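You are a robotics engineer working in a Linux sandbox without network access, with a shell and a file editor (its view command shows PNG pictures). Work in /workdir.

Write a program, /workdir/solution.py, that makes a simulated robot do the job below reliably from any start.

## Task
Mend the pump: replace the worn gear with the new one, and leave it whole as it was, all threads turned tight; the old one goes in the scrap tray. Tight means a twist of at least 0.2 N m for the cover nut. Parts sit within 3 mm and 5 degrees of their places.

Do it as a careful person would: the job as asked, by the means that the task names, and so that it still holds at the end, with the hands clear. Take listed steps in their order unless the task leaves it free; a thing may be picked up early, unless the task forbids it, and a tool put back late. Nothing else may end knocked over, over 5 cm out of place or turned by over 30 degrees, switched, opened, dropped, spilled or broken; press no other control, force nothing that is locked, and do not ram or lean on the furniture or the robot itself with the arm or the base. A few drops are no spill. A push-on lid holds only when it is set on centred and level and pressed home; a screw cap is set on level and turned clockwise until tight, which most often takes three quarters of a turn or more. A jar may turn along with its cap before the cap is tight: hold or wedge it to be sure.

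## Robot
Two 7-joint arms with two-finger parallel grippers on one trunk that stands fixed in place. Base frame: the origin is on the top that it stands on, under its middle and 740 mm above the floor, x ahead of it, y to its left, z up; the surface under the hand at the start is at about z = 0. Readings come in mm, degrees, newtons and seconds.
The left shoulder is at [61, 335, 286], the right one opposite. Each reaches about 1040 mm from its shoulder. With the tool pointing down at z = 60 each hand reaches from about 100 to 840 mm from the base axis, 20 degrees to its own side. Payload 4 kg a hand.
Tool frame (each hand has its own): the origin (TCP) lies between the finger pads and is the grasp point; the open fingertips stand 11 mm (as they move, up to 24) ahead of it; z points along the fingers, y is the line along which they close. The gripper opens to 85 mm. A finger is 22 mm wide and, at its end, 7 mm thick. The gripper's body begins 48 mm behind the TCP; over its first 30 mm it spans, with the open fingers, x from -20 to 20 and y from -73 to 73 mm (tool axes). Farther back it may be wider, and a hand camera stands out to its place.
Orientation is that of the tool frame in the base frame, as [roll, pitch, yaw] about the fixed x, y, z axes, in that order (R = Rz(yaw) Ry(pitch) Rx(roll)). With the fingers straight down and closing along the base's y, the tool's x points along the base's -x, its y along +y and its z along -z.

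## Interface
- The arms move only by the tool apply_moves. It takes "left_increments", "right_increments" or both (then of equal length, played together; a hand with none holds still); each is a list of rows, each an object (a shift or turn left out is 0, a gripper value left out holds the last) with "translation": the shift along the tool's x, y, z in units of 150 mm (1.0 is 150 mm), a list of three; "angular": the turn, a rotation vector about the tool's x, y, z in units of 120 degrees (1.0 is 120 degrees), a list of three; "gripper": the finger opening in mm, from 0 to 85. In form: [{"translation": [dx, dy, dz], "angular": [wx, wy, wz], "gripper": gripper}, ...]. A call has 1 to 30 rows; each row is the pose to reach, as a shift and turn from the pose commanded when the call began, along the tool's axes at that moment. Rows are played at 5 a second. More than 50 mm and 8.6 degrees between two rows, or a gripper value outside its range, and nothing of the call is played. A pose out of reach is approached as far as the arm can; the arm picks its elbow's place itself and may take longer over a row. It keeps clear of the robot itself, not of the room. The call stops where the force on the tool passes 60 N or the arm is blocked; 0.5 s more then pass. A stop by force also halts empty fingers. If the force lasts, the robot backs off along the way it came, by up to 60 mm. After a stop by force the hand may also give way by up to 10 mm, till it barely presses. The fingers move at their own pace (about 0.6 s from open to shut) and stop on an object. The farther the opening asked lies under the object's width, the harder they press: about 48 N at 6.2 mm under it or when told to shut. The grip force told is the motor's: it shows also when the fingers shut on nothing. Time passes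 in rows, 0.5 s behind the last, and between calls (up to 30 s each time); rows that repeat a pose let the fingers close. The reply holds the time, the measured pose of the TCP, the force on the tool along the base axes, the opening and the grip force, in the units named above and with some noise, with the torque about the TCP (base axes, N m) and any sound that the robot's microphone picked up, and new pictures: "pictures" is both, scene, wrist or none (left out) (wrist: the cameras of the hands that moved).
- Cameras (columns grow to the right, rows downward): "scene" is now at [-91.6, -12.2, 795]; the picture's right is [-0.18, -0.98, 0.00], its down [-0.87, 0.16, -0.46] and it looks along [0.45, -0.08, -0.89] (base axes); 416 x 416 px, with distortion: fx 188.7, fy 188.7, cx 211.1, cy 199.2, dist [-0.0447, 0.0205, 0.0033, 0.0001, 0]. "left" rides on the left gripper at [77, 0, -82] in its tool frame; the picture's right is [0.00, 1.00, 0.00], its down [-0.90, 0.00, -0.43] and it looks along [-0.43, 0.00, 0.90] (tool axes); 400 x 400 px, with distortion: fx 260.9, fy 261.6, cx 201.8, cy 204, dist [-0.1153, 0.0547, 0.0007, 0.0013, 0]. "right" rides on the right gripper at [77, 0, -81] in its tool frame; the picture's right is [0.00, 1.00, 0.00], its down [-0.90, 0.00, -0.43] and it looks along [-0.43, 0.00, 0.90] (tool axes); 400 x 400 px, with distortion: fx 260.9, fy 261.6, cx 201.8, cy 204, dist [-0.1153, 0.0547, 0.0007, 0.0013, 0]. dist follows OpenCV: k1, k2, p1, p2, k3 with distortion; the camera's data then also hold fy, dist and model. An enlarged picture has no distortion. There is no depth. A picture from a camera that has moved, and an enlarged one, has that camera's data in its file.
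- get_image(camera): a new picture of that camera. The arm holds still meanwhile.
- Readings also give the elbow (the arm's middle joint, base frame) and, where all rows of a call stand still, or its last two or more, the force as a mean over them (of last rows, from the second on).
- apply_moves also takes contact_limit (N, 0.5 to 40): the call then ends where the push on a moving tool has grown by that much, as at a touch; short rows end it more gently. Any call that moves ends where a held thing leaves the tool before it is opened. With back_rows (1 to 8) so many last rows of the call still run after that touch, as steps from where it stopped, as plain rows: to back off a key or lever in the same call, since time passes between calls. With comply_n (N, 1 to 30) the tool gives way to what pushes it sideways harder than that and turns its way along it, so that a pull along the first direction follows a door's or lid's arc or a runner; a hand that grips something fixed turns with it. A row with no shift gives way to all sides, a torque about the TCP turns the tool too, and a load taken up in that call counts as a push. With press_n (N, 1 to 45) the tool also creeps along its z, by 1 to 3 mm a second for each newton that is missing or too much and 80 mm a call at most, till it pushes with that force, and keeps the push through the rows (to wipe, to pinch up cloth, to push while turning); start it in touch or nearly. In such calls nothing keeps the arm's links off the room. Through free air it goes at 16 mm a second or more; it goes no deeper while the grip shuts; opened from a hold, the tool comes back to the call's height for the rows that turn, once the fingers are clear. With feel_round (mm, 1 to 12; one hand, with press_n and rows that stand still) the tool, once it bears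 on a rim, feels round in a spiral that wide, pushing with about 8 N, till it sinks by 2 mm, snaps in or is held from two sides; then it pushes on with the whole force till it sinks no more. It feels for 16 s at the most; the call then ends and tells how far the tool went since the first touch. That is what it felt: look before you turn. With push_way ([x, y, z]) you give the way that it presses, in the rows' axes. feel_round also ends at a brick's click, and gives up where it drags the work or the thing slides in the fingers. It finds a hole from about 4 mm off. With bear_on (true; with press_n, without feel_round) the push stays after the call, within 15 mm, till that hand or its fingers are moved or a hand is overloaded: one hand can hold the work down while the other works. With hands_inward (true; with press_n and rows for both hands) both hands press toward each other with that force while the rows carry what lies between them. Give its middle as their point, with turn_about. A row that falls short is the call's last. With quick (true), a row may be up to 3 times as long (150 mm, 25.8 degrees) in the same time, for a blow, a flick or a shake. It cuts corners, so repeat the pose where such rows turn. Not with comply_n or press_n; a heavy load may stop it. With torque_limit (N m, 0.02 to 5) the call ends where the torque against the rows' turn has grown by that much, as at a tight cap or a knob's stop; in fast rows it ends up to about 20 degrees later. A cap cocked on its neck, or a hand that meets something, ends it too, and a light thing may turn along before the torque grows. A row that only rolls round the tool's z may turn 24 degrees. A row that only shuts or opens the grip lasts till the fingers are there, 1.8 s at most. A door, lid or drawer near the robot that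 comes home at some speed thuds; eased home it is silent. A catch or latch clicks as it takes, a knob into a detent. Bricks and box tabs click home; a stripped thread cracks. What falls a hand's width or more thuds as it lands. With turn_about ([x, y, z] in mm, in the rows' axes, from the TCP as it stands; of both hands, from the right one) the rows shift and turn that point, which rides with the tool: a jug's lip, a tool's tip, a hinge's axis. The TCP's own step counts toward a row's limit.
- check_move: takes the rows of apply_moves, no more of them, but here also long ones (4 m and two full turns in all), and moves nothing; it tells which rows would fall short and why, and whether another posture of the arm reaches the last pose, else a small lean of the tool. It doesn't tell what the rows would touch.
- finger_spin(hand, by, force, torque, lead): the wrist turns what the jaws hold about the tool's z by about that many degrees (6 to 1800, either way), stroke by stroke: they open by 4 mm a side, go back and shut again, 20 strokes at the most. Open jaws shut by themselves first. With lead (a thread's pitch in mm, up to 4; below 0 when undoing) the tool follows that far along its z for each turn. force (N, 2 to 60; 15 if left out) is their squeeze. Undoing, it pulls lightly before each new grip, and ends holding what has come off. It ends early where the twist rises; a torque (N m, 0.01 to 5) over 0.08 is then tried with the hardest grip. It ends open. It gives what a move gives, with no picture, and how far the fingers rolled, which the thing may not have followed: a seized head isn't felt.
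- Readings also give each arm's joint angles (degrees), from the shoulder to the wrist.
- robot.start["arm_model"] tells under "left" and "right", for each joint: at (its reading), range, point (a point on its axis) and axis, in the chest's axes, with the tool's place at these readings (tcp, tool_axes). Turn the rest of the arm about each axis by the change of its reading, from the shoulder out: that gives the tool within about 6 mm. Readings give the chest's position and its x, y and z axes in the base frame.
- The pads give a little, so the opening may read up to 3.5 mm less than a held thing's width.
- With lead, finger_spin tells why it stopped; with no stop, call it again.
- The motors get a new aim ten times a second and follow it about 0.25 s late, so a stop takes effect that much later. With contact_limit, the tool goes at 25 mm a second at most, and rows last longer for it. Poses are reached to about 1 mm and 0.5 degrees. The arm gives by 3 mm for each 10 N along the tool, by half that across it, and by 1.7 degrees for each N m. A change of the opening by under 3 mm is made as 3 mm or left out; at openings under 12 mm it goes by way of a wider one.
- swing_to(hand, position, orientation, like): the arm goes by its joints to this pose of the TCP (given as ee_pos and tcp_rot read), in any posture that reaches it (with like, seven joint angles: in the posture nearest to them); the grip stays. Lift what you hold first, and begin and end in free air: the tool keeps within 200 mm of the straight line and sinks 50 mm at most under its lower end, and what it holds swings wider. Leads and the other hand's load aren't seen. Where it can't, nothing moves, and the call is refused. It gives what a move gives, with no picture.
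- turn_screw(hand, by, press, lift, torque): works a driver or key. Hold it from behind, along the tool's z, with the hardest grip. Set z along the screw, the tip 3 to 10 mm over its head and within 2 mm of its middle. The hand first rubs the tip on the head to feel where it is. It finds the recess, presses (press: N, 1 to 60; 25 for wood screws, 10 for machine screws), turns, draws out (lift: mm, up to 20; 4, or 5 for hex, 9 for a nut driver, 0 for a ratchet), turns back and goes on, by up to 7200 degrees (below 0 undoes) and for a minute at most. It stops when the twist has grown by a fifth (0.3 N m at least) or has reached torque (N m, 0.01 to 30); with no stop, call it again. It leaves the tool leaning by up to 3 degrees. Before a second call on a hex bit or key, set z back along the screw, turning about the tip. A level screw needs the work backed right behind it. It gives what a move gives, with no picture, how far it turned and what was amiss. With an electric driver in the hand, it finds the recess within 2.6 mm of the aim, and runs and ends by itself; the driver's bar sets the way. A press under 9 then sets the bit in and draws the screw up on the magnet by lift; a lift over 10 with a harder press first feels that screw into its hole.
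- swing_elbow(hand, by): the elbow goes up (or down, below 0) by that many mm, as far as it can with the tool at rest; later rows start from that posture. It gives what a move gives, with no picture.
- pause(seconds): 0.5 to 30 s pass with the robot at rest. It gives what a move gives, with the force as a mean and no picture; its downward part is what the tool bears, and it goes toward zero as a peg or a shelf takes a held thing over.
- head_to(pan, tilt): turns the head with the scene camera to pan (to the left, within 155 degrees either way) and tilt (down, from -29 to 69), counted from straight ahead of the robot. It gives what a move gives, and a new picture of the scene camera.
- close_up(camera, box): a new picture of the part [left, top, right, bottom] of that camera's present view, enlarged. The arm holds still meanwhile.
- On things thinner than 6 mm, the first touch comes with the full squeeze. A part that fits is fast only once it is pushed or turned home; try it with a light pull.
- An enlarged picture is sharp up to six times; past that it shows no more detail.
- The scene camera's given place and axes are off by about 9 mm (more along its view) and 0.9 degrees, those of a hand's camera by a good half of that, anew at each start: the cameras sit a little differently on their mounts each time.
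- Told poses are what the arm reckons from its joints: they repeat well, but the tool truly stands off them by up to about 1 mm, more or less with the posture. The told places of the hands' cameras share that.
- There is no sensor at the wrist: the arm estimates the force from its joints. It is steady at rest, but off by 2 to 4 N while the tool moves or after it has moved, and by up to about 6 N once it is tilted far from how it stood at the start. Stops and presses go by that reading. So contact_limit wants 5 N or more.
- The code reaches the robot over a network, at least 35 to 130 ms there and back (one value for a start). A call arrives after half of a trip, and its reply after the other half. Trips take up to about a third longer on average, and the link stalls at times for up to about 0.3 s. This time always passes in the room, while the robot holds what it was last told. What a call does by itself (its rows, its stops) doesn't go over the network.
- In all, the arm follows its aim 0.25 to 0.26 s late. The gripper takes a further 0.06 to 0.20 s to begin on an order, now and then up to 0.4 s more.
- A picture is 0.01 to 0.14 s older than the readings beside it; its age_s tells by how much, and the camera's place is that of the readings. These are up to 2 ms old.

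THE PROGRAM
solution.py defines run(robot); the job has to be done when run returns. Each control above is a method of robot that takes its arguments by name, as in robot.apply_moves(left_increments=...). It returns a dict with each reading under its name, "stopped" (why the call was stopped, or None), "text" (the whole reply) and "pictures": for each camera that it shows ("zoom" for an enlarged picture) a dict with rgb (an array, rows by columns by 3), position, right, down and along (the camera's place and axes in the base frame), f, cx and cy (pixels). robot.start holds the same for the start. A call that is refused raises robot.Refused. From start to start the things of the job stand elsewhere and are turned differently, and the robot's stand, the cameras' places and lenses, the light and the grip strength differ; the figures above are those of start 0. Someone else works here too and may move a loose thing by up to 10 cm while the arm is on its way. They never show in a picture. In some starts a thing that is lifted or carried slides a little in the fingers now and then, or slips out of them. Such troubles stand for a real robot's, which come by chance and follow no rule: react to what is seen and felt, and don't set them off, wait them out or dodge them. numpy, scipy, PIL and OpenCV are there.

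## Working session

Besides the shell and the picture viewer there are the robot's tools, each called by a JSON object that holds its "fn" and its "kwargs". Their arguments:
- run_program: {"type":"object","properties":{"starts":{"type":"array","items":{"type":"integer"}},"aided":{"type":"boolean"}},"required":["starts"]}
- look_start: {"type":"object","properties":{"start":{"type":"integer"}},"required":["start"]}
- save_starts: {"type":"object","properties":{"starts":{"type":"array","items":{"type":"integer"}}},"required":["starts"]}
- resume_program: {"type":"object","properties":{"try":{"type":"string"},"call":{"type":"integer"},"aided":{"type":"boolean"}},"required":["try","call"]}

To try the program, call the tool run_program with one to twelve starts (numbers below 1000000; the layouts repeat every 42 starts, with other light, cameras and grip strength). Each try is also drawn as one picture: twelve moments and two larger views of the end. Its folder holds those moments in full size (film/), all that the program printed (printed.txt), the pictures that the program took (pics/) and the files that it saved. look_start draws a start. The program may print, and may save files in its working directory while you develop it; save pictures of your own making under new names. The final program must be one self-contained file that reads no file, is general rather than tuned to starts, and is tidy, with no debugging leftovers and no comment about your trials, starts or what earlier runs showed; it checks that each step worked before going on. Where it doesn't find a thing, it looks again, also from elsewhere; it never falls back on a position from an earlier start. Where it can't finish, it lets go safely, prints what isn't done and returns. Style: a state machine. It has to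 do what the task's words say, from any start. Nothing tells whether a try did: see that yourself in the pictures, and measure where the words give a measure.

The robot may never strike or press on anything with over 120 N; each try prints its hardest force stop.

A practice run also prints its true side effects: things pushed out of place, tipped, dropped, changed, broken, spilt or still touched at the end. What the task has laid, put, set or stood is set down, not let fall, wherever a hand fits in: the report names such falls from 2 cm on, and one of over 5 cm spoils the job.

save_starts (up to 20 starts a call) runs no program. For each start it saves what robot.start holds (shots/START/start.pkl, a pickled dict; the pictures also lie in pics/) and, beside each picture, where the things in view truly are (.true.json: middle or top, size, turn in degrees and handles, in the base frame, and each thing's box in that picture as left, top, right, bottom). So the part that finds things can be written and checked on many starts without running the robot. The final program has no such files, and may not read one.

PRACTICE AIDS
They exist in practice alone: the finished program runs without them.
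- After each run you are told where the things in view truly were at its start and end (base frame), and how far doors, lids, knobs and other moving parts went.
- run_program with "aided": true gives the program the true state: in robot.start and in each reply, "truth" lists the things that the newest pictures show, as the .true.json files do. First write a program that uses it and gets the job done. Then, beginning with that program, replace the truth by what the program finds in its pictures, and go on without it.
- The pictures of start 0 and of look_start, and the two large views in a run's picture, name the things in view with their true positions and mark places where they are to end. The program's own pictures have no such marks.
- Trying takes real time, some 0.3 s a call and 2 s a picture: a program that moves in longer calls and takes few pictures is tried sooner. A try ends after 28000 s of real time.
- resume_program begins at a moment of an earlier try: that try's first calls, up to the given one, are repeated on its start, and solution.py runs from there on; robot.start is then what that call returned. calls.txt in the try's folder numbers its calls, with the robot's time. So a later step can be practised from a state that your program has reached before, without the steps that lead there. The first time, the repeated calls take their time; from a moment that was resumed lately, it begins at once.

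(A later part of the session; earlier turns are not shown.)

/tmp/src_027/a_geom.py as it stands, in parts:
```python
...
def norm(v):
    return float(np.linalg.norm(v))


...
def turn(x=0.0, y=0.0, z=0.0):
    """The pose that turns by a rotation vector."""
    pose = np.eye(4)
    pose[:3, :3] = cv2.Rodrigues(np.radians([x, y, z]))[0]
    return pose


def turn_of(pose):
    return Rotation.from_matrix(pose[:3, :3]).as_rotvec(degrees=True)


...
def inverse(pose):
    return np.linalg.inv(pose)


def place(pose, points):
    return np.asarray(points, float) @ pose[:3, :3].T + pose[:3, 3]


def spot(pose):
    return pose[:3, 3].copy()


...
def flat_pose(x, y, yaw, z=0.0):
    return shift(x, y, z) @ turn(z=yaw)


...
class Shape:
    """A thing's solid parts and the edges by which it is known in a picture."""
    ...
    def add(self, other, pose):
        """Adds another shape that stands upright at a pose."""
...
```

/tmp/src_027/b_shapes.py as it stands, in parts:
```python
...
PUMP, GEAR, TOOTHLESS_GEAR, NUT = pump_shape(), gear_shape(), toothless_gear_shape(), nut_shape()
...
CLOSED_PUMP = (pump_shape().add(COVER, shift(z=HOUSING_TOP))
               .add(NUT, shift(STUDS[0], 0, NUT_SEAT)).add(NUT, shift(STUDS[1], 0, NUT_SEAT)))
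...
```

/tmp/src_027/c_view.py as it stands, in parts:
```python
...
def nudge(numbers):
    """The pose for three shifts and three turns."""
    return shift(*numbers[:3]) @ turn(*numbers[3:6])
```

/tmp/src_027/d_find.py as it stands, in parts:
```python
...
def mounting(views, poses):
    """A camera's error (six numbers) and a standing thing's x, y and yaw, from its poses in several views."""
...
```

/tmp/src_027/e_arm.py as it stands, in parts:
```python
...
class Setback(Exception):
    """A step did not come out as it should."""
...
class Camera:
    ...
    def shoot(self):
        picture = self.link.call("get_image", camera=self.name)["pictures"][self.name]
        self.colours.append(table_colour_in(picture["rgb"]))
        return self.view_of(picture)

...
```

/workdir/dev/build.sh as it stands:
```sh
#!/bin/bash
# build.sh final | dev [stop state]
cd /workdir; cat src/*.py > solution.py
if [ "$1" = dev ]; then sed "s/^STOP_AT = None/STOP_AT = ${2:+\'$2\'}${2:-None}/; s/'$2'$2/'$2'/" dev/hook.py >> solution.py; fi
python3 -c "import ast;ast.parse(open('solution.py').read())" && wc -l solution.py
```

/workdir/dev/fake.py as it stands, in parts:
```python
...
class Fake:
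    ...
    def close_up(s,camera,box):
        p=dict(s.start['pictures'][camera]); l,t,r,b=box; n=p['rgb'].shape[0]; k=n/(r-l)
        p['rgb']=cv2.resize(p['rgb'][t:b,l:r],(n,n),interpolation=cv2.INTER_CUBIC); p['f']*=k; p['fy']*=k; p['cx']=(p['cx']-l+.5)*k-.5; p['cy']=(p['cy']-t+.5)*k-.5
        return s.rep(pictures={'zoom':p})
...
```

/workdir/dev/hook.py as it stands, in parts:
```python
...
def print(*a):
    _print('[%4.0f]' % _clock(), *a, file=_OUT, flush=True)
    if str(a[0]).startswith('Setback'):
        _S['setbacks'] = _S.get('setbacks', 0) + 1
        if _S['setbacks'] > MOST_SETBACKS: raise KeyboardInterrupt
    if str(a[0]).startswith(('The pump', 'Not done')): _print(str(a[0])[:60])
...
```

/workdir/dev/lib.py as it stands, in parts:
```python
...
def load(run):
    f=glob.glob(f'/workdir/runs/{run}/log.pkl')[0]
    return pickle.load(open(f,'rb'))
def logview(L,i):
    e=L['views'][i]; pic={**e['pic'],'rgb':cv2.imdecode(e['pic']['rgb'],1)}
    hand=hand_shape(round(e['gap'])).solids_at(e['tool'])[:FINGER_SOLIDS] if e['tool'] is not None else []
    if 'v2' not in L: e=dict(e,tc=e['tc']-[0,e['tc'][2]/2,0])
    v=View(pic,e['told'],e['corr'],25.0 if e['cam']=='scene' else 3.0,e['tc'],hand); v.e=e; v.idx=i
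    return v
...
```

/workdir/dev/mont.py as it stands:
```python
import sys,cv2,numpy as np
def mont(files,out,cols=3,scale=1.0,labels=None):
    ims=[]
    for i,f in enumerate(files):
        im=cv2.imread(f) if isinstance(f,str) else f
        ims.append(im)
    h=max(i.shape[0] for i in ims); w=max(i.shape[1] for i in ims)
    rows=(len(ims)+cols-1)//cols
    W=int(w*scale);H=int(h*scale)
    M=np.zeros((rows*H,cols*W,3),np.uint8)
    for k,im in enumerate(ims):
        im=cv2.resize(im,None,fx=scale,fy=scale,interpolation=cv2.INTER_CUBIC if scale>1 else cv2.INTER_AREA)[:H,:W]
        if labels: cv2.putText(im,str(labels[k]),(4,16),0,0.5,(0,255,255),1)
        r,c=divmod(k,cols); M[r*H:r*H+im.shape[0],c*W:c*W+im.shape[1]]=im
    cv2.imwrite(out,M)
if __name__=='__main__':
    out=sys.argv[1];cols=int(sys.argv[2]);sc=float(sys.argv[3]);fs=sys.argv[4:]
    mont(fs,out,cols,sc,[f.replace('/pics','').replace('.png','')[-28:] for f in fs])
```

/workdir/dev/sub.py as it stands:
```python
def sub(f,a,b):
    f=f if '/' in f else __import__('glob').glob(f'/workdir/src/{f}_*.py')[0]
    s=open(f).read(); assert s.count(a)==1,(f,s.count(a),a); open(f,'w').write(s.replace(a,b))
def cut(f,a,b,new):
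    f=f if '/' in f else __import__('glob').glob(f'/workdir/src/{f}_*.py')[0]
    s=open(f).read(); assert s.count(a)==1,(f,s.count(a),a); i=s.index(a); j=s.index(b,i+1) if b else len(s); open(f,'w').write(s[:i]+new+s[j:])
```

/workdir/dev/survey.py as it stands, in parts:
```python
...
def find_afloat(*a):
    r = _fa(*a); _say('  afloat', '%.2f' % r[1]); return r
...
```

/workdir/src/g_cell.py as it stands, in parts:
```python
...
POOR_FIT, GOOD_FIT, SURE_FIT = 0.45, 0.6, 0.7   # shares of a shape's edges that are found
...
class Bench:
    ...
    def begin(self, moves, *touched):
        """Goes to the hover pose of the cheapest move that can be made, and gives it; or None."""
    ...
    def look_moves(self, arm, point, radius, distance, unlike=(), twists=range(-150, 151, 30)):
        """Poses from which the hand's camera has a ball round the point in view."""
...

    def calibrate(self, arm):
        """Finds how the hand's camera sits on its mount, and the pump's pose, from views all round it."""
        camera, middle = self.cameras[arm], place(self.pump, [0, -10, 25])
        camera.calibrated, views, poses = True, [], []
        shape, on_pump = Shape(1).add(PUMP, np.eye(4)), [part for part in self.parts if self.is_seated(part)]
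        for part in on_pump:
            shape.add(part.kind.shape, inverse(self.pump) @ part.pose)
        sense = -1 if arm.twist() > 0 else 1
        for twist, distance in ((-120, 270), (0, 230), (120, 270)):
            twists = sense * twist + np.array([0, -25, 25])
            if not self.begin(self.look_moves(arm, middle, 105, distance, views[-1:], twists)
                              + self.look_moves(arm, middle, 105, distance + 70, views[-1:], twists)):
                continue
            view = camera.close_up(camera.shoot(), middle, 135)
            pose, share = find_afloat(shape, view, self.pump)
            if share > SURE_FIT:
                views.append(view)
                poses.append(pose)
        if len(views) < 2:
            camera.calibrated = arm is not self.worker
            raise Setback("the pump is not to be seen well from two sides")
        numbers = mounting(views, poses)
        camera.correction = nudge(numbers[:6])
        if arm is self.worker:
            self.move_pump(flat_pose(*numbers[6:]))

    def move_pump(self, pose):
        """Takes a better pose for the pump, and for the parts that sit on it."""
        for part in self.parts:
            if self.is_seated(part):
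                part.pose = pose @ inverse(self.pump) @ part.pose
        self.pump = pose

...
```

```bash
cd /workdir && cat > dev/t23.py <<'E'
exec(open('/workdir/dev/lib.py').read())
import os
for d in sorted(sum((glob.glob(f'/workdir/runs/{p}') for p in sys.argv[1:]),[])):
    L=load(os.path.basename(d)); V=L['views']
    ids=[i for i,e in enumerate(V) if e['cam']!='scene' and e['pump'] is not None and np.allclose(e['corr'],np.eye(4)) and 'dist' not in e['pic']][:3]
    views=[logview(L,i) for i in ids]; pump=V[ids[0]]['pump']
    F=[[find_afloat(CLOSED_PUMP,v,pump@turn(z=s)) for v in views] for s in (0,180)]
    poses=[f[0] for f in F[0]]; n=mounting(views,poses)
    offs=[inverse(flat_pose(*n[6:]))@v.told@nudge(n[:6])@v.into_camera@p for v,p in zip(views,poses)]
    print(os.path.basename(d),ids,np.array([[f[1] for f in x] for x in F]).round(2).tolist(),'mm',[round(norm(spot(o)),1) for o in offs],'deg',[round(norm(turn_of(o)),2) for o in offs],flush=True)
E
python3 dev/t23.py '029_*' > /tmp/o1 & python3 dev/t23.py '030_*' > /tmp/o2; wait; cat /tmp/o1 /tmp/o2
```

```text
029_start101 [6, 8, 10] [[0.92, 0.96, 0.96], [0.76, 0.8, 0.67]] mm [0.5, 0.9, 0.5] deg [0.16, 0.11, 0.04]
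029_start111 [6, 8, 10] [[0.93, 0.94, 0.82], [0.76, 0.77, 0.67]] mm [0.3, 0.5, 0.3] deg [0.1, 0.04, 0.17]
029_start200 [6, 8, 10] [[0.96, 0.9, 0.9], [0.7, 0.74, 0.74]] mm [0.3, 0.4, 0.3] deg [0.2, 0.28, 0.09]
029_start201 [6, 8, 10] [[0.95, 0.88, 0.94], [0.75, 0.7, 0.77]] mm [0.2, 0.3, 0.2] deg [0.08, 0.1, 0.21]
029_start202 [7, 9, 11] [[0.95, 0.87, 0.96], [0.78, 0.74, 0.78]] mm [0.4, 0.5, 0.3] deg [0.11, 0.11, 0.06]
029_start203 [6, 8, 10] [[0.94, 0.9, 0.93], [0.76, 0.71, 0.75]] mm [0.5, 0.8, 0.3] deg [0.05, 0.09, 0.1]
029_start204 [6, 8, 10] [[0.92, 0.88, 0.92], [0.78, 0.73, 0.75]] mm [0.6, 0.2, 0.4] deg [0.29, 0.35, 0.18]
029_start205 [6, 8, 10] [[0.96, 0.85, 0.91], [0.79, 0.74, 0.75]] mm [0.7, 0.8, 0.8] deg [0.31, 0.41, 0.12]
029_start206 [7, 9, 11] [[0.94, 0.85, 0.91], [0.78, 0.73, 0.74]] mm [0.4, 0.7, 0.5] deg [0.11, 0.19, 0.05]
029_start207 [7, 9, 11] [[0.94, 0.86, 0.94], [0.77, 0.73, 0.78]] mm [0.6, 0.6, 0.4] deg [0.3, 0.19, 0.21]
029_start208 [6, 8, 10] [[0.95, 0.89, 0.91], [0.77, 0.71, 0.75]] mm [0.4, 0.3, 0.3] deg [0.08, 0.05, 0.03]
029_start209 [6, 8, 10] [[0.93, 0.86, 0.81], [0.76, 0.7, 0.67]] mm [0.1, 0.7, 0.5] deg [0.18, 0.14, 0.33]
030_start210 [6, 8, 10] [[0.93, 0.85, 0.81], [0.74, 0.69, 0.63]] mm [0.2, 0.2, 0.3] deg [0.2, 0.19, 0.11]
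030_start211 [7, 9, 11] [[0.89, 0.85, 0.91], [0.75, 0.7, 0.76]] mm [0.7, 0.5, 0.6] deg [0.18, 0.11, 0.1]
030_start212 [6, 8, 10] [[0.92, 0.95, 0.9], [0.75, 0.8, 0.68]] mm [0.5, 0.6, 0.4] deg [0.19, 0.19, 0.24]
030_start213 [6, 8, 10] [[0.91, 0.88, 0.78], [0.74, 0.75, 0.59]] mm [0.3, 0.3, 0.4] deg [0.15, 0.16, 0.21]
030_start214 [6, 8, 10] [[0.92, 0.96, 0.84], [0.75, 0.81, 0.67]] mm [0.3, 0.3, 0.1] deg [0.07, 0.11, 0.12]
030_start215 [7, 9, 11] [[0.9, 0.87, 0.93], [0.75, 0.72, 0.75]] mm [0.4, 0.6, 0.4] deg [0.08, 0.17, 0.1]
030_start216 [6, 8, 10] [[0.91, 0.87, 0.93], [0.77, 0.71, 0.76]] mm [0.3, 0.5, 0.3] deg [0.1, 0.15, 0.19]
030_start217 [7, 9, 11] [[0.94, 0.88, 0.97], [0.77, 0.73, 0.78]] mm [0.4, 0.5, 0.3] deg [0.26, 0.05, 0.21]
030_start218 [6, 8, 10] [[0.95, 0.94, 0.93], [0.79, 0.76, 0.75]] mm [0.2, 0.3, 0.4] deg [0.08, 0.08, 0.1]
030_start219 [7, 9, 11] [[0.93, 0.84, 0.91], [0.76, 0.72, 0.72]] mm [0.7, 1.0, 1.1] deg [0.3, 0.26, 0.18]
030_start220 [6, 8, 10] [[0.92, 0.88, 0.9], [0.75, 0.68, 0.75]] mm [0.3, 0.4, 0.5] deg [0.12, 0.28, 0.14]
030_start221 [6, 8, 10] [[0.96, 0.89, 0.94], [0.69, 0.71, 0.77]] mm [0.1, 0.2, 0.1] deg [0.04, 0.06, 0.09]
```

```bash
cd /workdir && python3 - <<'E'
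exec(open('dev/sub.py').read())
cut('g','    def calibrate(self, arm):','    def move_pump(','''    def views_round_pump(self, arm):
        camera, middle, views = self.cameras[arm], place(self.pump, [0, -10, 25]), []
        sense = -1 if arm.twist() > 0 else 1
        for twist, distance in ((-120, 270), (0, 230), (120, 270)):
            twists = sense * twist + np.array([0, -25, 25])
            if self.begin(self.look_moves(arm, middle, 105, distance, views[-1:], twists)
                          + self.look_moves(arm, middle, 105, distance + 70, views[-1:], twists)):
                views.append(camera.close_up(camera.shoot(), middle, 135))
        return views

    def calibrate(self, arm):
        """Finds how the hand's camera sits on its mount; the worker's also fixes the pump's pose and its front."""
        camera, shape = self.cameras[arm], Shape(1).add(PUMP, np.eye(4))
        for part in filter(self.is_seated, self.parts):
            shape.add(part.kind.shape, inverse(self.pump) @ part.pose)
        camera.calibrated = True
        views = self.views_round_pump(arm)
        fits = max(([find_afloat(shape, view, self.pump @ turn(z=spin)) for view in views]
                    for spin in ((0, 180) if arm is self.worker else (0,))), key=lambda fits: sum(map(merit_of, fits)))
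        good = [(view, pose) for view, (pose, share) in zip(views, fits) if share > SURE_FIT]
        if len(good) < 2:
            raise Setback("the pump is not to be seen well from two sides")
        numbers = mounting(*zip(*good))
        camera.correction = nudge(numbers[:6])
        if arm is self.worker:
            self.move_pump(flat_pose(*numbers[6:]))

''')
E
grep -n "calibrated" src/*.py; grep -n -B2 -A6 "def measure_pump" src/h_job.py; sed -n 1,8p dev/fake.py
```

```text
src/e_arm.py:246:        self.correction, self.calibrated, self.colours = np.eye(4), False, []
src/g_cell.py:163:                if self.pump is not None and not camera.calibrated:
src/g_cell.py:190:        camera.calibrated = True
src/g_cell.py:461:        if not self.cameras[arm].calibrated:
123-                + (0.0 if tray.pose is None else 0.1 * radius(tray)))
124-
125:    def measure_pump(self):
126-        self.bench.calibrate(self.bench.worker)
127-        return State.FIND_NEW_GEAR
128-
129-    def find_new_gear(self):
130-        self.bench.locate(self.bench.new_gear)
131-        return State.UNDO_NUT
import pickle,sys,time
sys.path.insert(0,'/workdir')
import solution as S
import numpy as np
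from scipy.spatial.transform import Rotation
import cv2
class Fake:
    class Refused(Exception): pass
```

```bash
cd /workdir && dev/build.sh dev && cp -r src /tmp/src_031
```

```text
2292 solution.py
```

{"fn": "run_program", "kwargs": {"starts": [105,101,111,205,209,211,222,223,224,225,226,228], "aided": true}}

```text
start 105: the program ran to its end; ended at 681 s after 408 calls; force stops 0; side effects: none; picture: runs/031_start105/film.png
truly, at the start (base frame, mm): new gear middle [325.0, 342.0, 22.0], turned -24.0 degrees; pump cover middle [213.0, -10.0, 62.0], turned -90.0 degrees; cover nut middle [213.0, 36.0, 73.0], turned -90.0 degrees; cover nut middle [213.0, -56.0, 73.0], turned -90.0 degrees; scrap tray top [203.0, -350.0, 4.0], turned -90.0 degrees; leaflet middle [572.0, -91.0, 133.0], turned -101.0 degrees; scrap tray middle [203.0, -350.0, 15.0], turned -90.0 degrees
truly, at the end (base frame, mm): new gear middle [213.0, -25.0, 47.0], turned -36.0 degrees; pump cover middle [213.0, -9.0, 62.0], turned -90.0 degrees; cover nut middle [213.0, 36.0, 73.0], turned 69.0 degrees; cover nut middle [213.0, -56.0, 73.0], turned 45.0 degrees; worn gear middle [211.0, -350.0, 23.0], turned -121.0 degrees; scrap tray top [203.0, -350.0, 4.0], turned -90.0 degrees; long roller middle [-27.0, -270.0, 23.0], turned -98.0 degrees; scrap tray middle [203.0, -350.0, 15.0], turned -90.0 degrees; leaflet middle [572.0, -91.0, 133.0], turned -101.0 degrees
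The pump is mended.
('inspect', 0) setbacks 0

start 101: the program ran to its end; ended at 686 s after 382 calls; force stops 0; side effects: none; picture: runs/031_start101/film.png
truly, at the start (base frame, mm): new gear middle [86.0, 191.0, 22.0], turned 75.0 degrees; pump cover middle [213.0, 40.0, 62.0], turned -90.0 degrees; cover nut middle [213.0, 86.0, 73.0], turned -90.0 degrees; cover nut middle [213.0, -6.0, 73.0], turned -90.0 degrees; scrap tray top [203.0, -300.0, 4.0], turned -90.0 degrees; leaflet middle [567.0, 127.0, 133.0], turned -90.0 degrees; scrap tray middle [203.0, -300.0, 15.0], turned -90.0 degrees; gear holder middle [178.0, 370.0, 9.0], turned -90.0 degrees
truly, at the end (base frame, mm): pump cover middle [213.0, 40.0, 62.0], turned -90.0 degrees; cover nut middle [213.0, 86.0, 73.0], turned 57.0 degrees; cover nut middle [213.0, -6.0, 73.0], turned 120.0 degrees; worn gear middle [206.0, -291.0, 23.0], turned -115.0 degrees; scrap tray top [203.0, -300.0, 4.0], turned -90.0 degrees; leaflet middle [567.0, 127.0, 133.0], turned -90.0 degrees; scrap tray middle [203.0, -300.0, 15.0], turned -90.0 degrees; long roller middle [-27.0, -220.0, 23.0], turned -98.0 degrees
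The pump is mended.
('inspect', 0) setbacks 0

start 111: the program ran to its end; ended at 673 s after 400 calls; force stops 0; side effects: none; picture: runs/031_start111/film.png
truly, at the start (base frame, mm): new gear middle [228.0, 203.0, 22.0], turned 104.0 degrees; pump cover middle [213.0, -60.0, 62.0], turned -90.0 degrees; cover nut middle [213.0, -14.0, 73.0], turned -90.0 degrees; cover nut middle [213.0, -106.0, 73.0], turned -90.0 degrees; scrap tray top [203.0, -400.0, 4.0], turned -90.0 degrees; leaflet middle [509.0, -54.0, 133.0], turned -72.0 degrees; scrap tray middle [203.0, -400.0, 15.0], turned -90.0 degrees
truly, at the end (base frame, mm): pump cover middle [213.0, -59.0, 62.0], turned -90.0 degrees; cover nut middle [213.0, -14.0, 73.0], turned 41.0 degrees; cover nut middle [213.0, -106.0, 73.0], turned 31.0 degrees; worn gear middle [209.0, -396.0, 23.0], turned -157.0 degrees; scrap tray top [203.0, -400.0, 4.0], turned -90.0 degrees; leaflet middle [509.0, -54.0, 133.0], turned -72.0 degrees; scrap tray middle [203.0, -400.0, 15.0], turned -90.0 degrees
The pump is mended.
('inspect', 0) setbacks 0

start 205: the program ran to its end; ended at 672 s after 386 calls; force stops 0; side effects: none; picture: runs/031_start205/film.png
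truly, at the start (base frame, mm): new gear middle [103.0, 188.0, 22.0], turned -81.0 degrees; pump cover middle [263.0, 140.0, 62.0], turned -90.0 degrees; cover nut middle [263.0, 186.0, 73.0], turned -90.0 degrees; cover nut middle [263.0, 94.0, 73.0], turned -90.0 degrees; scrap tray top [253.0, -200.0, 4.0], turned -90.0 degrees; leaflet middle [542.0, 106.0, 133.0], turned -106.0 degrees; scrap tray middle [253.0, -200.0, 15.0], turned -90.0 degrees; gear holder middle [228.0, 470.0, 9.0], turned -90.0 degrees; long roller middle [23.0, -120.0, 23.0], turned -98.0 degrees
truly, at the end (base frame, mm): pump cover middle [263.0, 141.0, 62.0], turned -90.0 degrees; cover nut middle [263.0, 186.0, 73.0], turned 63.0 degrees; cover nut middle [263.0, 94.0, 73.0], turned 70.0 degrees; worn gear middle [251.0, -201.0, 26.0], turned -98.0 degrees; scrap tray top [253.0, -200.0, 4.0], turned -90.0 degrees; leaflet middle [542.0, 106.0, 133.0], turned -106.0 degrees; scrap tray middle [253.0, -200.0, 15.0], turned -90.0 degrees; long roller middle [23.0, -120.0, 23.0], turned -98.0 degrees
The pump is mended.
('inspect', 0) setbacks 0

start 209: the program ran to its end; ended at 883 s after 592 calls; force stops 0; side effects: none; picture: runs/031_start209/film.png
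truly, at the start (base frame, mm): new gear middle [203.0, 281.0, 16.0], turned 155.0 degrees; pump cover middle [263.0, 140.0, 62.0], turned -90.0 degrees; cover nut middle [263.0, 186.0, 73.0], turned -90.0 degrees; cover nut middle [263.0, 94.0, 73.0], turned -90.0 degrees; scrap tray top [253.0, -200.0, 4.0], turned -90.0 degrees; leaflet middle [575.0, 87.0, 133.0], turned -107.0 degrees; scrap tray middle [253.0, -200.0, 15.0], turned -90.0 degrees; gear holder middle [228.0, 470.0, 9.0], turned -90.0 degrees
truly, at the end (base frame, mm): new gear middle [263.0, 125.0, 47.0], turned -108.0 degrees; pump cover middle [263.0, 141.0, 62.0], turned -90.0 degrees; cover nut middle [263.0, 186.0, 73.0], turned 79.0 degrees; cover nut middle [263.0, 94.0, 73.0], turned 66.0 degrees; worn gear middle [249.0, -202.0, 26.0], turned -98.0 degrees; scrap tray top [253.0, -200.0, 4.0], turned -90.0 degrees; leaflet middle [575.0, 87.0, 133.0], turned -107.0 degrees; scrap tray middle [253.0, -200.0, 15.0], turned -90.0 degrees; long roller middle [23.0, -120.0, 23.0], turned -98.0 degrees; gear holder middle [228.0, 470.0, 9.0], turned -90.0 degrees
The pump is mended.
('inspect', 0) setbacks 1

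start 211: the program ran to its end; ended at 691 s after 416 calls; force stops 0; side effects: none; picture: runs/031_start211/film.png
truly, at the start (base frame, mm): new gear middle [207.0, -137.0, 16.0], turned 61.0 degrees; pump cover middle [510.0, -87.0, 62.0], turned 0.0 degrees; cover nut middle [464.0, -87.0, 73.0], turned 0.0 degrees; cover nut middle [556.0, -87.0, 73.0], turned 0.0 degrees; scrap tray top [850.0, -97.0, 4.0], turned 0.0 degrees; leaflet middle [532.0, 300.0, 133.0], turned -3.0 degrees; gear holder middle [247.0, -208.0, 9.0], turned -34.0 degrees
truly, at the end (base frame, mm): pump cover middle [510.0, -87.0, 62.0], turned 0.0 degrees; cover nut middle [464.0, -87.0, 73.0], turned 140.0 degrees; cover nut middle [556.0, -87.0, 73.0], turned 104.0 degrees; scrap tray top [851.0, -97.0, 4.0], turned 0.0 degrees; leaflet middle [532.0, 300.0, 133.0], turned -3.0 degrees; gear holder middle [247.0, -208.0, 9.0], turned -34.0 degrees
The pump is mended.
('inspect', 0) setbacks 0

start 222: the program ran to its end; ended at 654 s after 384 calls; force stops 0; side effects: none; picture: runs/031_start222/film.png
truly, at the start (base frame, mm): new gear middle [115.0, 159.0, 22.0], turned 58.0 degrees; pump cover middle [263.0, 140.0, 62.0], turned -90.0 degrees; cover nut middle [263.0, 186.0, 73.0], turned -90.0 degrees; cover nut middle [263.0, 94.0, 73.0], turned -90.0 degrees; scrap tray top [253.0, -200.0, 4.0], turned -90.0 degrees; leaflet middle [533.0, 181.0, 133.0], turned -107.0 degrees; scrap tray middle [253.0, -200.0, 15.0], turned -90.0 degrees; gear holder middle [228.0, 470.0, 9.0], turned -90.0 degrees
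truly, at the end (base frame, mm): pump cover middle [263.0, 141.0, 62.0], turned -90.0 degrees; cover nut middle [263.0, 186.0, 73.0], turned 50.0 degrees; cover nut middle [263.0, 94.0, 73.0], turned 74.0 degrees; worn gear middle [250.0, -202.0, 26.0], turned -98.0 degrees; scrap tray top [253.0, -200.0, 4.0], turned -90.0 degrees; leaflet middle [533.0, 181.0, 133.0], turned -107.0 degrees; long roller middle [23.0, -120.0, 23.0], turned -98.0 degrees; scrap tray middle [253.0, -200.0, 15.0], turned -90.0 degrees
The pump is mended.
('inspect', 0) setbacks 0

start 223: the program ran to its end; ended at 634 s after 380 calls; force stops 0; side effects: none; picture: runs/031_start223/film.png
truly, at the start (base frame, mm): new gear middle [212.0, 148.0, 22.0], turned -104.0 degrees; pump cover middle [213.0, -60.0, 62.0], turned -90.0 degrees; cover nut middle [213.0, -14.0, 73.0], turned -90.0 degrees; cover nut middle [213.0, -106.0, 73.0], turned -90.0 degrees; scrap tray top [203.0, -400.0, 4.0], turned -90.0 degrees; leaflet middle [557.0, -184.0, 133.0], turned -71.0 degrees; scrap tray middle [203.0, -400.0, 15.0], turned -90.0 degrees
truly, at the end (base frame, mm): pump cover middle [213.0, -59.0, 62.0], turned -90.0 degrees; cover nut middle [213.0, -14.0, 73.0], turned 67.0 degrees; cover nut middle [213.0, -106.0, 73.0], turned 86.0 degrees; worn gear middle [209.0, -396.0, 23.0], turned -159.0 degrees; scrap tray top [203.0, -400.0, 4.0], turned -90.0 degrees; leaflet middle [557.0, -184.0, 133.0], turned -71.0 degrees; scrap tray middle [203.0, -400.0, 15.0], turned -90.0 degrees; long roller middle [-27.0, -320.0, 23.0], turned -98.0 degrees
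The pump is mended.
('inspect', 0) setbacks 0

start 224: the program ran to its end; ended at 714 s after 406 calls; force stops 0; side effects: none; picture: runs/031_start224/film.png
truly, at the start (base frame, mm): new gear middle [244.0, 324.0, 22.0], turned 156.0 degrees; pump cover middle [263.0, 90.0, 62.0], turned -90.0 degrees; cover nut middle [263.0, 136.0, 73.0], turned -90.0 degrees; cover nut middle [263.0, 44.0, 73.0], turned -90.0 degrees; scrap tray top [253.0, -250.0, 4.0], turned -90.0 degrees; leaflet middle [559.0, 190.0, 133.0], turned -101.0 degrees; scrap tray middle [253.0, -250.0, 15.0], turned -90.0 degrees; gear holder middle [228.0, 420.0, 9.0], turned -90.0 degrees
truly, at the end (base frame, mm): pump cover middle [263.0, 91.0, 62.0], turned -90.0 degrees; cover nut middle [263.0, 136.0, 73.0], turned 92.0 degrees; cover nut middle [263.0, 44.0, 73.0], turned 125.0 degrees; worn gear middle [262.0, -248.0, 23.0], turned -95.0 degrees; scrap tray top [253.0, -250.0, 4.0], turned -90.0 degrees; leaflet middle [559.0, 190.0, 133.0], turned -101.0 degrees; long roller middle [23.0, -170.0, 23.0], turned -98.0 degrees; scrap tray middle [253.0, -250.0, 15.0], turned -90.0 degrees
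The pump is mended.
('inspect', 0) setbacks 1

start 225: the program ran to its end; ended at 789 s after 544 calls; force stops 0; side effects: none; picture: runs/031_start225/film.png
truly, at the start (base frame, mm): new gear middle [185.0, 362.0, 22.0], turned 163.0 degrees; pump cover middle [263.0, 140.0, 62.0], turned -90.0 degrees; cover nut middle [263.0, 186.0, 73.0], turned -90.0 degrees; cover nut middle [263.0, 94.0, 73.0], turned -90.0 degrees; scrap tray top [253.0, -200.0, 4.0], turned -90.0 degrees; leaflet middle [617.0, 140.0, 133.0], turned -82.0 degrees; scrap tray middle [253.0, -200.0, 15.0], turned -90.0 degrees; gear holder middle [228.0, 470.0, 9.0], turned -90.0 degrees
truly, at the end (base frame, mm): new gear middle [263.0, 125.0, 47.0], turned 144.0 degrees; pump cover middle [264.0, 140.0, 62.0], turned -90.0 degrees; cover nut middle [263.0, 186.0, 73.0], turned 79.0 degrees; cover nut middle [263.0, 94.0, 73.0], turned 76.0 degrees; worn gear middle [251.0, -202.0, 26.0], turned -98.0 degrees; scrap tray top [253.0, -200.0, 4.0], turned -90.0 degrees; leaflet middle [617.0, 140.0, 133.0], turned -82.0 degrees; scrap tray middle [253.0, -200.0, 15.0], turned -90.0 degrees; long roller middle [23.0, -120.0, 23.0], turned -98.0 degrees
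The pump is mended.
('inspect', 0) setbacks 1

start 226: the program ran to its end; ended at 670 s after 386 calls; force stops 0; side effects: none; picture: runs/031_start226/film.png
truly, at the start (base frame, mm): new gear middle [212.0, 255.0, 22.0], turned -129.0 degrees; pump cover middle [213.0, 90.0, 62.0], turned -90.0 degrees; cover nut middle [213.0, 136.0, 73.0], turned -90.0 degrees; cover nut middle [213.0, 44.0, 73.0], turned -90.0 degrees; scrap tray top [203.0, -250.0, 4.0], turned -90.0 degrees; leaflet middle [564.0, 138.0, 133.0], turned -103.0 degrees; gear holder middle [178.0, 420.0, 9.0], turned -90.0 degrees; scrap tray middle [203.0, -250.0, 15.0], turned -90.0 degrees
truly, at the end (base frame, mm): pump cover middle [213.0, 90.0, 62.0], turned -90.0 degrees; cover nut middle [213.0, 136.0, 73.0], turned 62.0 degrees; cover nut middle [213.0, 44.0, 73.0], turned 68.0 degrees; worn gear middle [212.0, -244.0, 23.0], turned -91.0 degrees; scrap tray top [203.0, -250.0, 4.0], turned -90.0 degrees; leaflet middle [564.0, 138.0, 133.0], turned -103.0 degrees; scrap tray middle [203.0, -250.0, 15.0], turned -90.0 degrees
The pump is mended.
('inspect', 0) setbacks 0

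start 228: the program ran to its end; ended at 676 s after 413 calls; force stops 0; side effects: none; picture: runs/031_start228/film.png
truly, at the start (base frame, mm): new gear middle [125.0, 58.0, 22.0], turned -60.0 degrees; pump cover middle [213.0, 40.0, 62.0], turned -90.0 degrees; cover nut middle [213.0, 86.0, 73.0], turned -90.0 degrees; cover nut middle [213.0, -6.0, 73.0], turned -90.0 degrees; scrap tray top [203.0, -300.0, 4.0], turned -90.0 degrees; leaflet middle [534.0, -36.0, 133.0], turned -93.0 degrees; scrap tray middle [203.0, -300.0, 15.0], turned -90.0 degrees
truly, at the end (base frame, mm): pump cover middle [213.0, 40.0, 62.0], turned -90.0 degrees; cover nut middle [213.0, 86.0, 73.0], turned 60.0 degrees; cover nut middle [213.0, -6.0, 73.0], turned 96.0 degrees; worn gear middle [207.0, -291.0, 23.0], turned -116.0 degrees; scrap tray top [203.0, -300.0, 4.0], turned -90.0 degrees; leaflet middle [534.0, -36.0, 133.0], turned -93.0 degrees; scrap tray middle [203.0, -300.0, 15.0], turned -90.0 degrees; long roller middle [-27.0, -220.0, 23.0], turned -98.0 degrees
The pump is mended.
('inspect', 0) setbacks 1
```

```bash
cd /workdir; cat > dev/fs.sh <<'E'
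for d in runs/$1_*; do f=$d/log.txt; echo "== $(basename $d) low: $(grep -E ' (check|hold|measure) ' $f | grep -E '\] 0\.[0-6]' | sed -E 's/^\[ *([0-9]+)\] +([a-z]+) ([a-z ]+) .*\[([0-9, ]+)\] (0\.[0-9]+).*/\1s \2 \3 [\4] \5/' | tr '\n' ';')"; grep -h "Setback\|UNWIND\|feel_round\|stops so far" $f | cut -c1-200; done
E
bash dev/fs.sh 031
```

```text
== 031_start101 low: 
== 031_start105 low: 
== 031_start111 low: 
== 031_start205 low: 
== 031_start209 low: 
[ 551] Setback while putting the cover on: the cover left the fingers.
== 031_start211 low: 
== 031_start222 low: 
== 031_start223 low: 
== 031_start224 low: 
[ 411] Setback while putting the cover nuts on: the fingers shut at 0 mm, not at 26 mm.
== 031_start225 low: 
[ 404] Setback while putting the new gear in: the new gear cannot be brought to the free place.
== 031_start226 low: 
== 031_start228 low: 
[ 361] Setback while putting the cover on: the fingers shut at 0 mm, not at 28 mm.
```

```bash
cd /workdir && sed -n '/FIT_NEW_GEAR/,/START_NUT/p' runs/031_start209/log.txt | cut -c1-190; echo =====; sed -n '/FIT_NEW_GEAR/,/FIT_COVER/p' runs/031_start225/log.txt | cut -c1-190; echo ====; grep -h "scrap tray" runs/031_*/log.txt | grep -o "\(check\|measure\) scrap tray.*\] 0\.[0-9]*" | awk '{print $1,$NF}' | sort | head -8
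```

```text
[ 361] FIT_NEW_GEAR 0 call 207
[ 365]   check drive gear [48] 0.96 [263.4 156.   25.5] y-90.5 t0.0 err [ 0.4  1.  -0. ] dyaw -0.5 ttilt 0
[ 365]   take new gear None 0
[ 368]   spot new gear [294.4 290.8] view 49
[ 371]   check new gear [51] 0.84 [203.7 262.9  28.4] y-62.8 t123.0 err [ 1.7 -0.1  0.7] dyaw -1.8 ttilt 123
[ 377]   take new gear ('right', 'lean 0 gap 36.0') 179
[ 385]   lowered lean 33 short 9.4
[ 392]   measure new gear [298.5 290.9  15. ] True [54, 56] 0.76 [293.7 270.2  16.9] y-10.9 t89.5 err [ 2.3 -0.8  0.1] dyaw 1.1 ttilt 90
[ 395]   check drive gear [59] 0.94 [263.9 153.8  25.5] y-90.5 t0.0 err [ 0.9 -1.2 -0. ] dyaw -0.5 ttilt 0
[ 395]   take new gear None 0
[ 398]   spot new gear [235.4 289.6] view 60
[ 400]   check new gear [62] 0.80 [292.7 270.8  16.9] y-11.4 t89.7 err [ 1.3 -0.2  0. ] dyaw 0.6 ttilt 90
[ 406]   take new gear ('right', 'lean 0 gap 35.6') 150
[ 415]   lowered lean 47 short 9.6
[ 422]   measure new gear [236.3 290.9  15. ] True [65, 67] 0.81 [245.4 279.8   4. ] y107.4 t42.4 err [ 0.9 -0.2  0.9] dyaw 1.4 ttilt 43
[ 426]   check drive gear [70] 0.95 [263.5 155.8  25.5] y-90.5 t0.0 err [ 0.5  0.8 -0. ] dyaw -0.5 ttilt 0
[ 426]   take new gear None 10
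[ 430]   spot new gear [189.5 291.3] view 71
[ 432]   check new gear [73] 0.89 [245.2 280.5   4.1] y107.3 t42.6 err [0.7 0.4 0.9] dyaw 1.3 ttilt 43
[ 438]   take new gear ('right', 'lean 0 gap 36.0') 554
[ 446]   lowered lean 42 short 8.9
[ 446]   check new gear [75] 0.92 [190.8 292.7   0. ] y108.0 t0.0 err [ 0.8 -0.3 -0.5] dyaw -0.0 ttilt 0
[ 449]   check drive gear [78] 0.97 [264.7 155.3  25.5] y-90.5 t0.0 err [ 1.7  0.3 -0. ] dyaw -0.5 ttilt 0
[ 449]    check_move: row 12, 13, 14, 15, 16, 17 (row 12: the arm would meet the other arm; short by 10.0 mm and 5.0 degrees; no clear posture reaches the last pose from he
[ 449]   take new gear None 10
[ 449]    check_move: row 6, 7, 8 (row 6: the arm would meet the other arm; short by 23.0 mm and 2.0 degrees; no clear posture reaches the last pose from here; it does with
[ 456]   spot new gear [190.5 291.2] view 79
[ 456]    check_move: row 2, 3, 4, 5, 6, 7, 8, 9, 10, 11, 12, 13, 14, 15, 16 (row 2: the arm would meet the other arm; short by 58.0 mm and 0.0 degrees; no clear posture re
[ 456]    check_move: row 3, 4, 5, 6, 7, 8, 9, 10, 11, 12, 13, 14, 15, 16, 17, 18, 19, 20, 21 (row 3: the arm would meet the other arm; short by 23.0 mm and 0.0 degrees; an
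[ 456]    check_move: row 3, 4, 5, 6, 7, 8, 9, 10, 11, 12, 13, 14, 15, 16, 17 (row 3: the arm would meet the other arm; short by 23.0 mm and 0.0 degrees; another posture of
[ 456]    check_move: row 3, 4, 5, 6, 7, 8, 9, 10, 11 (row 3: the arm would meet the other arm; short by 23.0 mm and 0.0 degrees; another posture of the arm reaches the las
[ 456]    check_move: row 3, 4, 5, 6, 7, 8, 9, 10, 11, 12, 13, 14, 15, 16, 17, 18, 19, 20, 21 (row 3: the arm would meet the other arm; short by 23.0 mm and 0.0 degrees; an
[ 456]    check_move: row 3, 4, 5, 6, 7, 8, 9, 10, 11, 12, 13, 14, 15, 16, 17, 18, 19, 20, 21, 22, 23, 24 (row 3: the arm would meet the other arm; short by 23.0 mm and 0.0
[ 456]   take new gear None 2579
[ 469]   spot new gear [247.7  -9.4] view 80
[ 490]   calibrate left [ 4.5 -0.1  6.8] [0.15, 0.43, 0.3] pump [264.1 140.5  -0. ] y-90.5 t0.0
[ 496]   check new gear [88] 0.90 [190.2 292.4   0. ] y108.3 t0.0 err [ 0.2 -0.6 -0.5] dyaw 0.3 ttilt 0
[ 502]   take new gear ('left', 'lean 28 gap 36.0') 800
[ 502]   take new gear ('left', 'lean 28 gap 36.0') 800
[ 514]   lowered lean 28 short 8.1
[ 514]   check new gear [90] 0.86 [248.3  -8.1   0. ] y69.3 t0.0 err [ 0.3  0.9 -0.5] dyaw 0.3 ttilt 0
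[ 524]   check drive gear [93] 0.95 [264.5 155.1  25.5] y-90.5 t0.0 err [ 1.5  0.1 -0. ] dyaw -0.5 ttilt 0
[ 526]   check new gear [95] 0.89 [249.5  -9.1   0. ] y68.7 t0.0 err [ 1.5 -0.1 -0.5] dyaw -0.3 ttilt 0
[ 532]   take new gear ('right', 'lean 0 gap 12.0') 10
[ 534]   hold new gear [97] 0.85 [ 0.1  0.3 51.1] tilt 0.4 err [ 0.6  1.8 -1.1] dyaw -0.5 ttilt 1
[ 539]   push_home True [ 0.  -0.6 -0.7] err [ 0.6  0.3 -0.7] dyaw -0.6 ttilt 0
[ 541]   check new gear [99] 0.87 [264.  125.   25.5] y107.3 t0.0 err [ 1. -0. -0.] dyaw -0.7 ttilt 0
[ 541] FIT_COVER 0 call 409
[ 544]   check cover [101] 0.88 [128.8 140.    0. ] y-90.7 t0.0 err [-0.2 -0.   0. ] dyaw -0.7 ttilt 0
[ 550]   take cover ('right', 'lean 0 gap 26.5') 2
[ 551]     apply_moves [] ['stopped in row 1 (right hand): the held thing left the tool; the commanded pose is now the measured one']
[ 551] Setback while putting the cover on: the cover left the fingers.
[ 566]   measure cover [135.1 145.8  13.4] True [104, 106] 0.79 [131.7 141.2   0. ] y-79.0 t0.0 err [0.7 0.2 0. ] dyaw -0.0 ttilt 0
[ 570]   check cover [108] 0.75 [131.1 141.8   0. ] y-79.1 t0.0 err [0.1 0.8 0. ] dyaw -0.1 ttilt 0
[ 576]   take cover ('right', 'lean 0 gap 28.0') 2
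[ 578]   hold cover [110] 0.85 [-0.5  0.5 33.2] tilt 0.3 err [ 0.4  0.5 -0.1] dyaw -0.9 ttilt 0
[ 582]   push_home True [ 0.2 -0.2 -0.3] err [ 0.8 -0.1 -0.4] dyaw -0.3 ttilt 0
[ 584]   check cover [112] 0.80 [263.6 140.7  50.9] y-90.3 t0.0 err [ 0.6 -0.3 -0.1] dyaw -0.3 ttilt 0
[ 584] START_NUT 0 call 452
=====
[ 378] FIT_NEW_GEAR 0 call 207
[ 383]   check drive gear [48] 0.95 [263.3 154.6  25.5] y-90.0 t0.0 err [ 0.3 -0.4 -0. ] dyaw -0.0 ttilt 0
[ 383]    check_move: row 18, 19, 20, 21, 22, 23, 24 (row 18: the arm would meet the other arm; short by 10.0 mm and 6.0 degrees; no clear posture reaches the last pose fro
[ 383]   take new gear None 10
[ 388]   spot new gear [143.1 184.6] view 49
[ 388]    check_move: row 12, 13, 14, 15, 16, 17, 18, 19, 20, 21 (row 12: the arm would meet the other arm; short by 12.0 mm and 8.0 degrees; no clear posture reaches the l
[ 388]    check_move: row 7, 8, 9, 10, 11, 12, 13, 14, 15, 16, 17, 18, 19 (row 7: the arm would meet the other arm; short by 5.0 mm and 1.0 degrees; no clear posture reache
[ 388]    check_move: row 7, 8, 9, 10, 11, 12, 13 (row 7: the arm would meet the other arm; short by 7.0 mm and 0.0 degrees; another posture of the arm reaches the last pos
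[ 388]    check_move: row 8, 9, 10, 11, 12, 13, 14, 15, 16, 17, 18, 19 (row 8: the arm would meet the other arm; short by 13.0 mm and 4.0 degrees; no clear posture reaches 
[ 388]    check_move: row 11, 12, 13, 14, 15, 16, 17, 18, 19 (row 11: the arm would meet the other arm; short by 12.0 mm and 7.0 degrees; another posture of the arm reaches
[ 397]   check new gear [51] 0.86 [185.3 361.5   0. ] y-17.2 t0.0 err [ 0.3 -0.5 -0.5] dyaw -0.2 ttilt 0
[ 404]   take new gear ('right', 'lean 12 gap 34.5') 1944
[ 404]    check_move: row 3, 4, 5, 6, 7, 8, 9, 10, 11, 12, 13, 14, 15, 16, 17, 18, 19, 20, 21 (row 3: the arm would meet the other arm; short by 6.0 mm and 0.0 degrees; ano
[ 404]    check_move: row 3, 4, 5, 6, 7, 8, 9, 10, 11, 12, 13, 14, 15, 16, 17, 18, 19, 20, 21, 22, 23, 24, 25 (row 3: the arm would meet the other arm; short by 6.0 mm and 
[ 404]    check_move: row 3, 4, 5, 6, 7, 8, 9, 10, 11, 12, 13, 14, 15, 16, 17, 18, 19, 20, 21, 22, 23, 24 (row 3: the arm would meet the other arm; short by 6.0 mm and 0.0 
[ 404]    check_move: row 3, 4, 5, 6, 7, 8, 9, 10, 11, 12, 13, 14, 15, 16, 17, 18, 19, 20, 21, 22 (row 3: the arm would meet the other arm; short by 6.0 mm and 0.0 degrees;
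[ 404]    check_move: row 2, 3, 4, 5, 6, 7, 8, 9, 10, 11, 12, 13, 14, 15, 16, 17, 18, 19, 20, 21, 22 (row 2: the arm would meet the other arm; short by 42.0 mm and 0.0 degr
[ 404] Setback while putting the new gear in: the new gear cannot be brought to the free place.
[ 412]    check_move: row 3, 4, 5, 6, 7, 8, 9, 10, 11, 12, 13, 14, 15, 16, 17, 18 (row 3: the arm would meet the other arm; short by 7.0 mm and 0.0 degrees; another posture
[ 412]    check_move: row 3, 4, 5, 6, 7, 8, 9, 10, 11, 12 (row 3: the arm would meet the other arm; short by 7.0 mm and 0.0 degrees; another posture of the arm reaches the 
[ 412]    check_move: row 3, 4, 5, 6, 7, 8, 9, 10, 11, 12, 13, 14, 15, 16, 17 (row 3: the arm would meet the other arm; short by 7.0 mm and 0.0 degrees; another posture of 
[ 412]    check_move: row 3, 4, 5, 6, 7, 8, 9, 10, 11, 12, 13, 14, 15, 16, 17, 18 (row 3: the arm would meet the other arm; short by 7.0 mm and 0.0 degrees; another posture
[ 412]    check_move: row 3, 4, 5, 6, 7, 8, 9, 10, 11, 12, 13, 14, 15, 16, 17, 18, 19 (row 3: the arm would meet the other arm; short by 7.0 mm and 0.0 degrees; another pos
[ 412]    check_move: row 3, 4, 5, 6, 7, 8, 9, 10, 11, 12, 13, 14, 15, 16, 17, 18 (row 3: the arm would meet the other arm; short by 7.0 mm and 0.0 degrees; another posture
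[ 420]   spot new gear [188.1 289.5] view 52
[ 428]   lowered lean 12 short 8.0
[ 428]   check new gear [54] 0.93 [188.7 289.8   0. ] y-30.1 t0.0 err [ 0.7 -0.2 -0.5] dyaw -0.1 ttilt 0
[ 432]   check drive gear [57] 0.93 [263.7 153.9  25.5] y-90.0 t0.0 err [ 0.7 -1.1 -0. ] dyaw 0.0 ttilt 0
[ 432]    check_move: row 7, 8 (row 7: the arm would meet the other arm; short by 10.0 mm and 1.0 degrees; another posture of the arm reaches the last pose)
[ 432]   take new gear None 10
[ 438]   spot new gear [143.1 184. ] view 58
[ 438]    check_move: row 6, 7 (row 6: the arm would meet the other arm; short by 12.0 mm and 4.0 degrees; another posture of the arm reaches the last pose)
[ 438]    check_move: row 7, 8, 9, 10, 11, 12, 13, 14, 15, 16 (row 7: the arm would meet the other arm; short by 18.0 mm and 4.0 degrees; another posture of the arm reaches
[ 444]   check new gear [60] 0.87 [188.6 290.7   0. ] y-30.1 t0.0 err [ 0.6  0.7 -0.5] dyaw -0.1 ttilt 0
[ 451]   take new gear ('right', 'lean 0 gap 36.0') 2615
[ 458]   lowered lean 0 short 8.1
[ 458]   check new gear [62] 0.90 [144.  182.9   0. ] y-49.8 t0.0 err [ 0.  -1.1 -0.5] dyaw 0.2 ttilt 0
[ 460]   check drive gear [65] 0.94 [263.  154.1  25.5] y-90.0 t0.0 err [-0.  -0.9 -0. ] dyaw 0.0 ttilt 0
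[ 463]   check new gear [67] 0.89 [144.3 182.8   0. ] y-49.9 t0.0 err [ 0.3 -1.2 -0.5] dyaw 0.1 ttilt 0
[ 469]   take new gear ('right', 'lean 0 gap 12.0') 10
[ 470]   hold new gear [69] 0.88 [ 0.6  0.2 50.1] tilt 0.4 err [-0.5 -0.5  0.2] dyaw -0.1 ttilt 0
[ 475]   push_home True [ 0.1  0.7 -0.3] err [ 0.3 -0.  -0.3] dyaw -0.2 ttilt 0
[ 477]   check new gear [71] 0.85 [263.4 124.7  25.5] y-35.9 t0.0 err [ 0.4 -0.3 -0. ] dyaw 0.1 ttilt 0
[ 477] FIT_COVER 0 call 388
====
check 0.76
check 0.85
check 0.95
check 0.96
check 0.96
check 0.98
check 0.99
check 0.99
```

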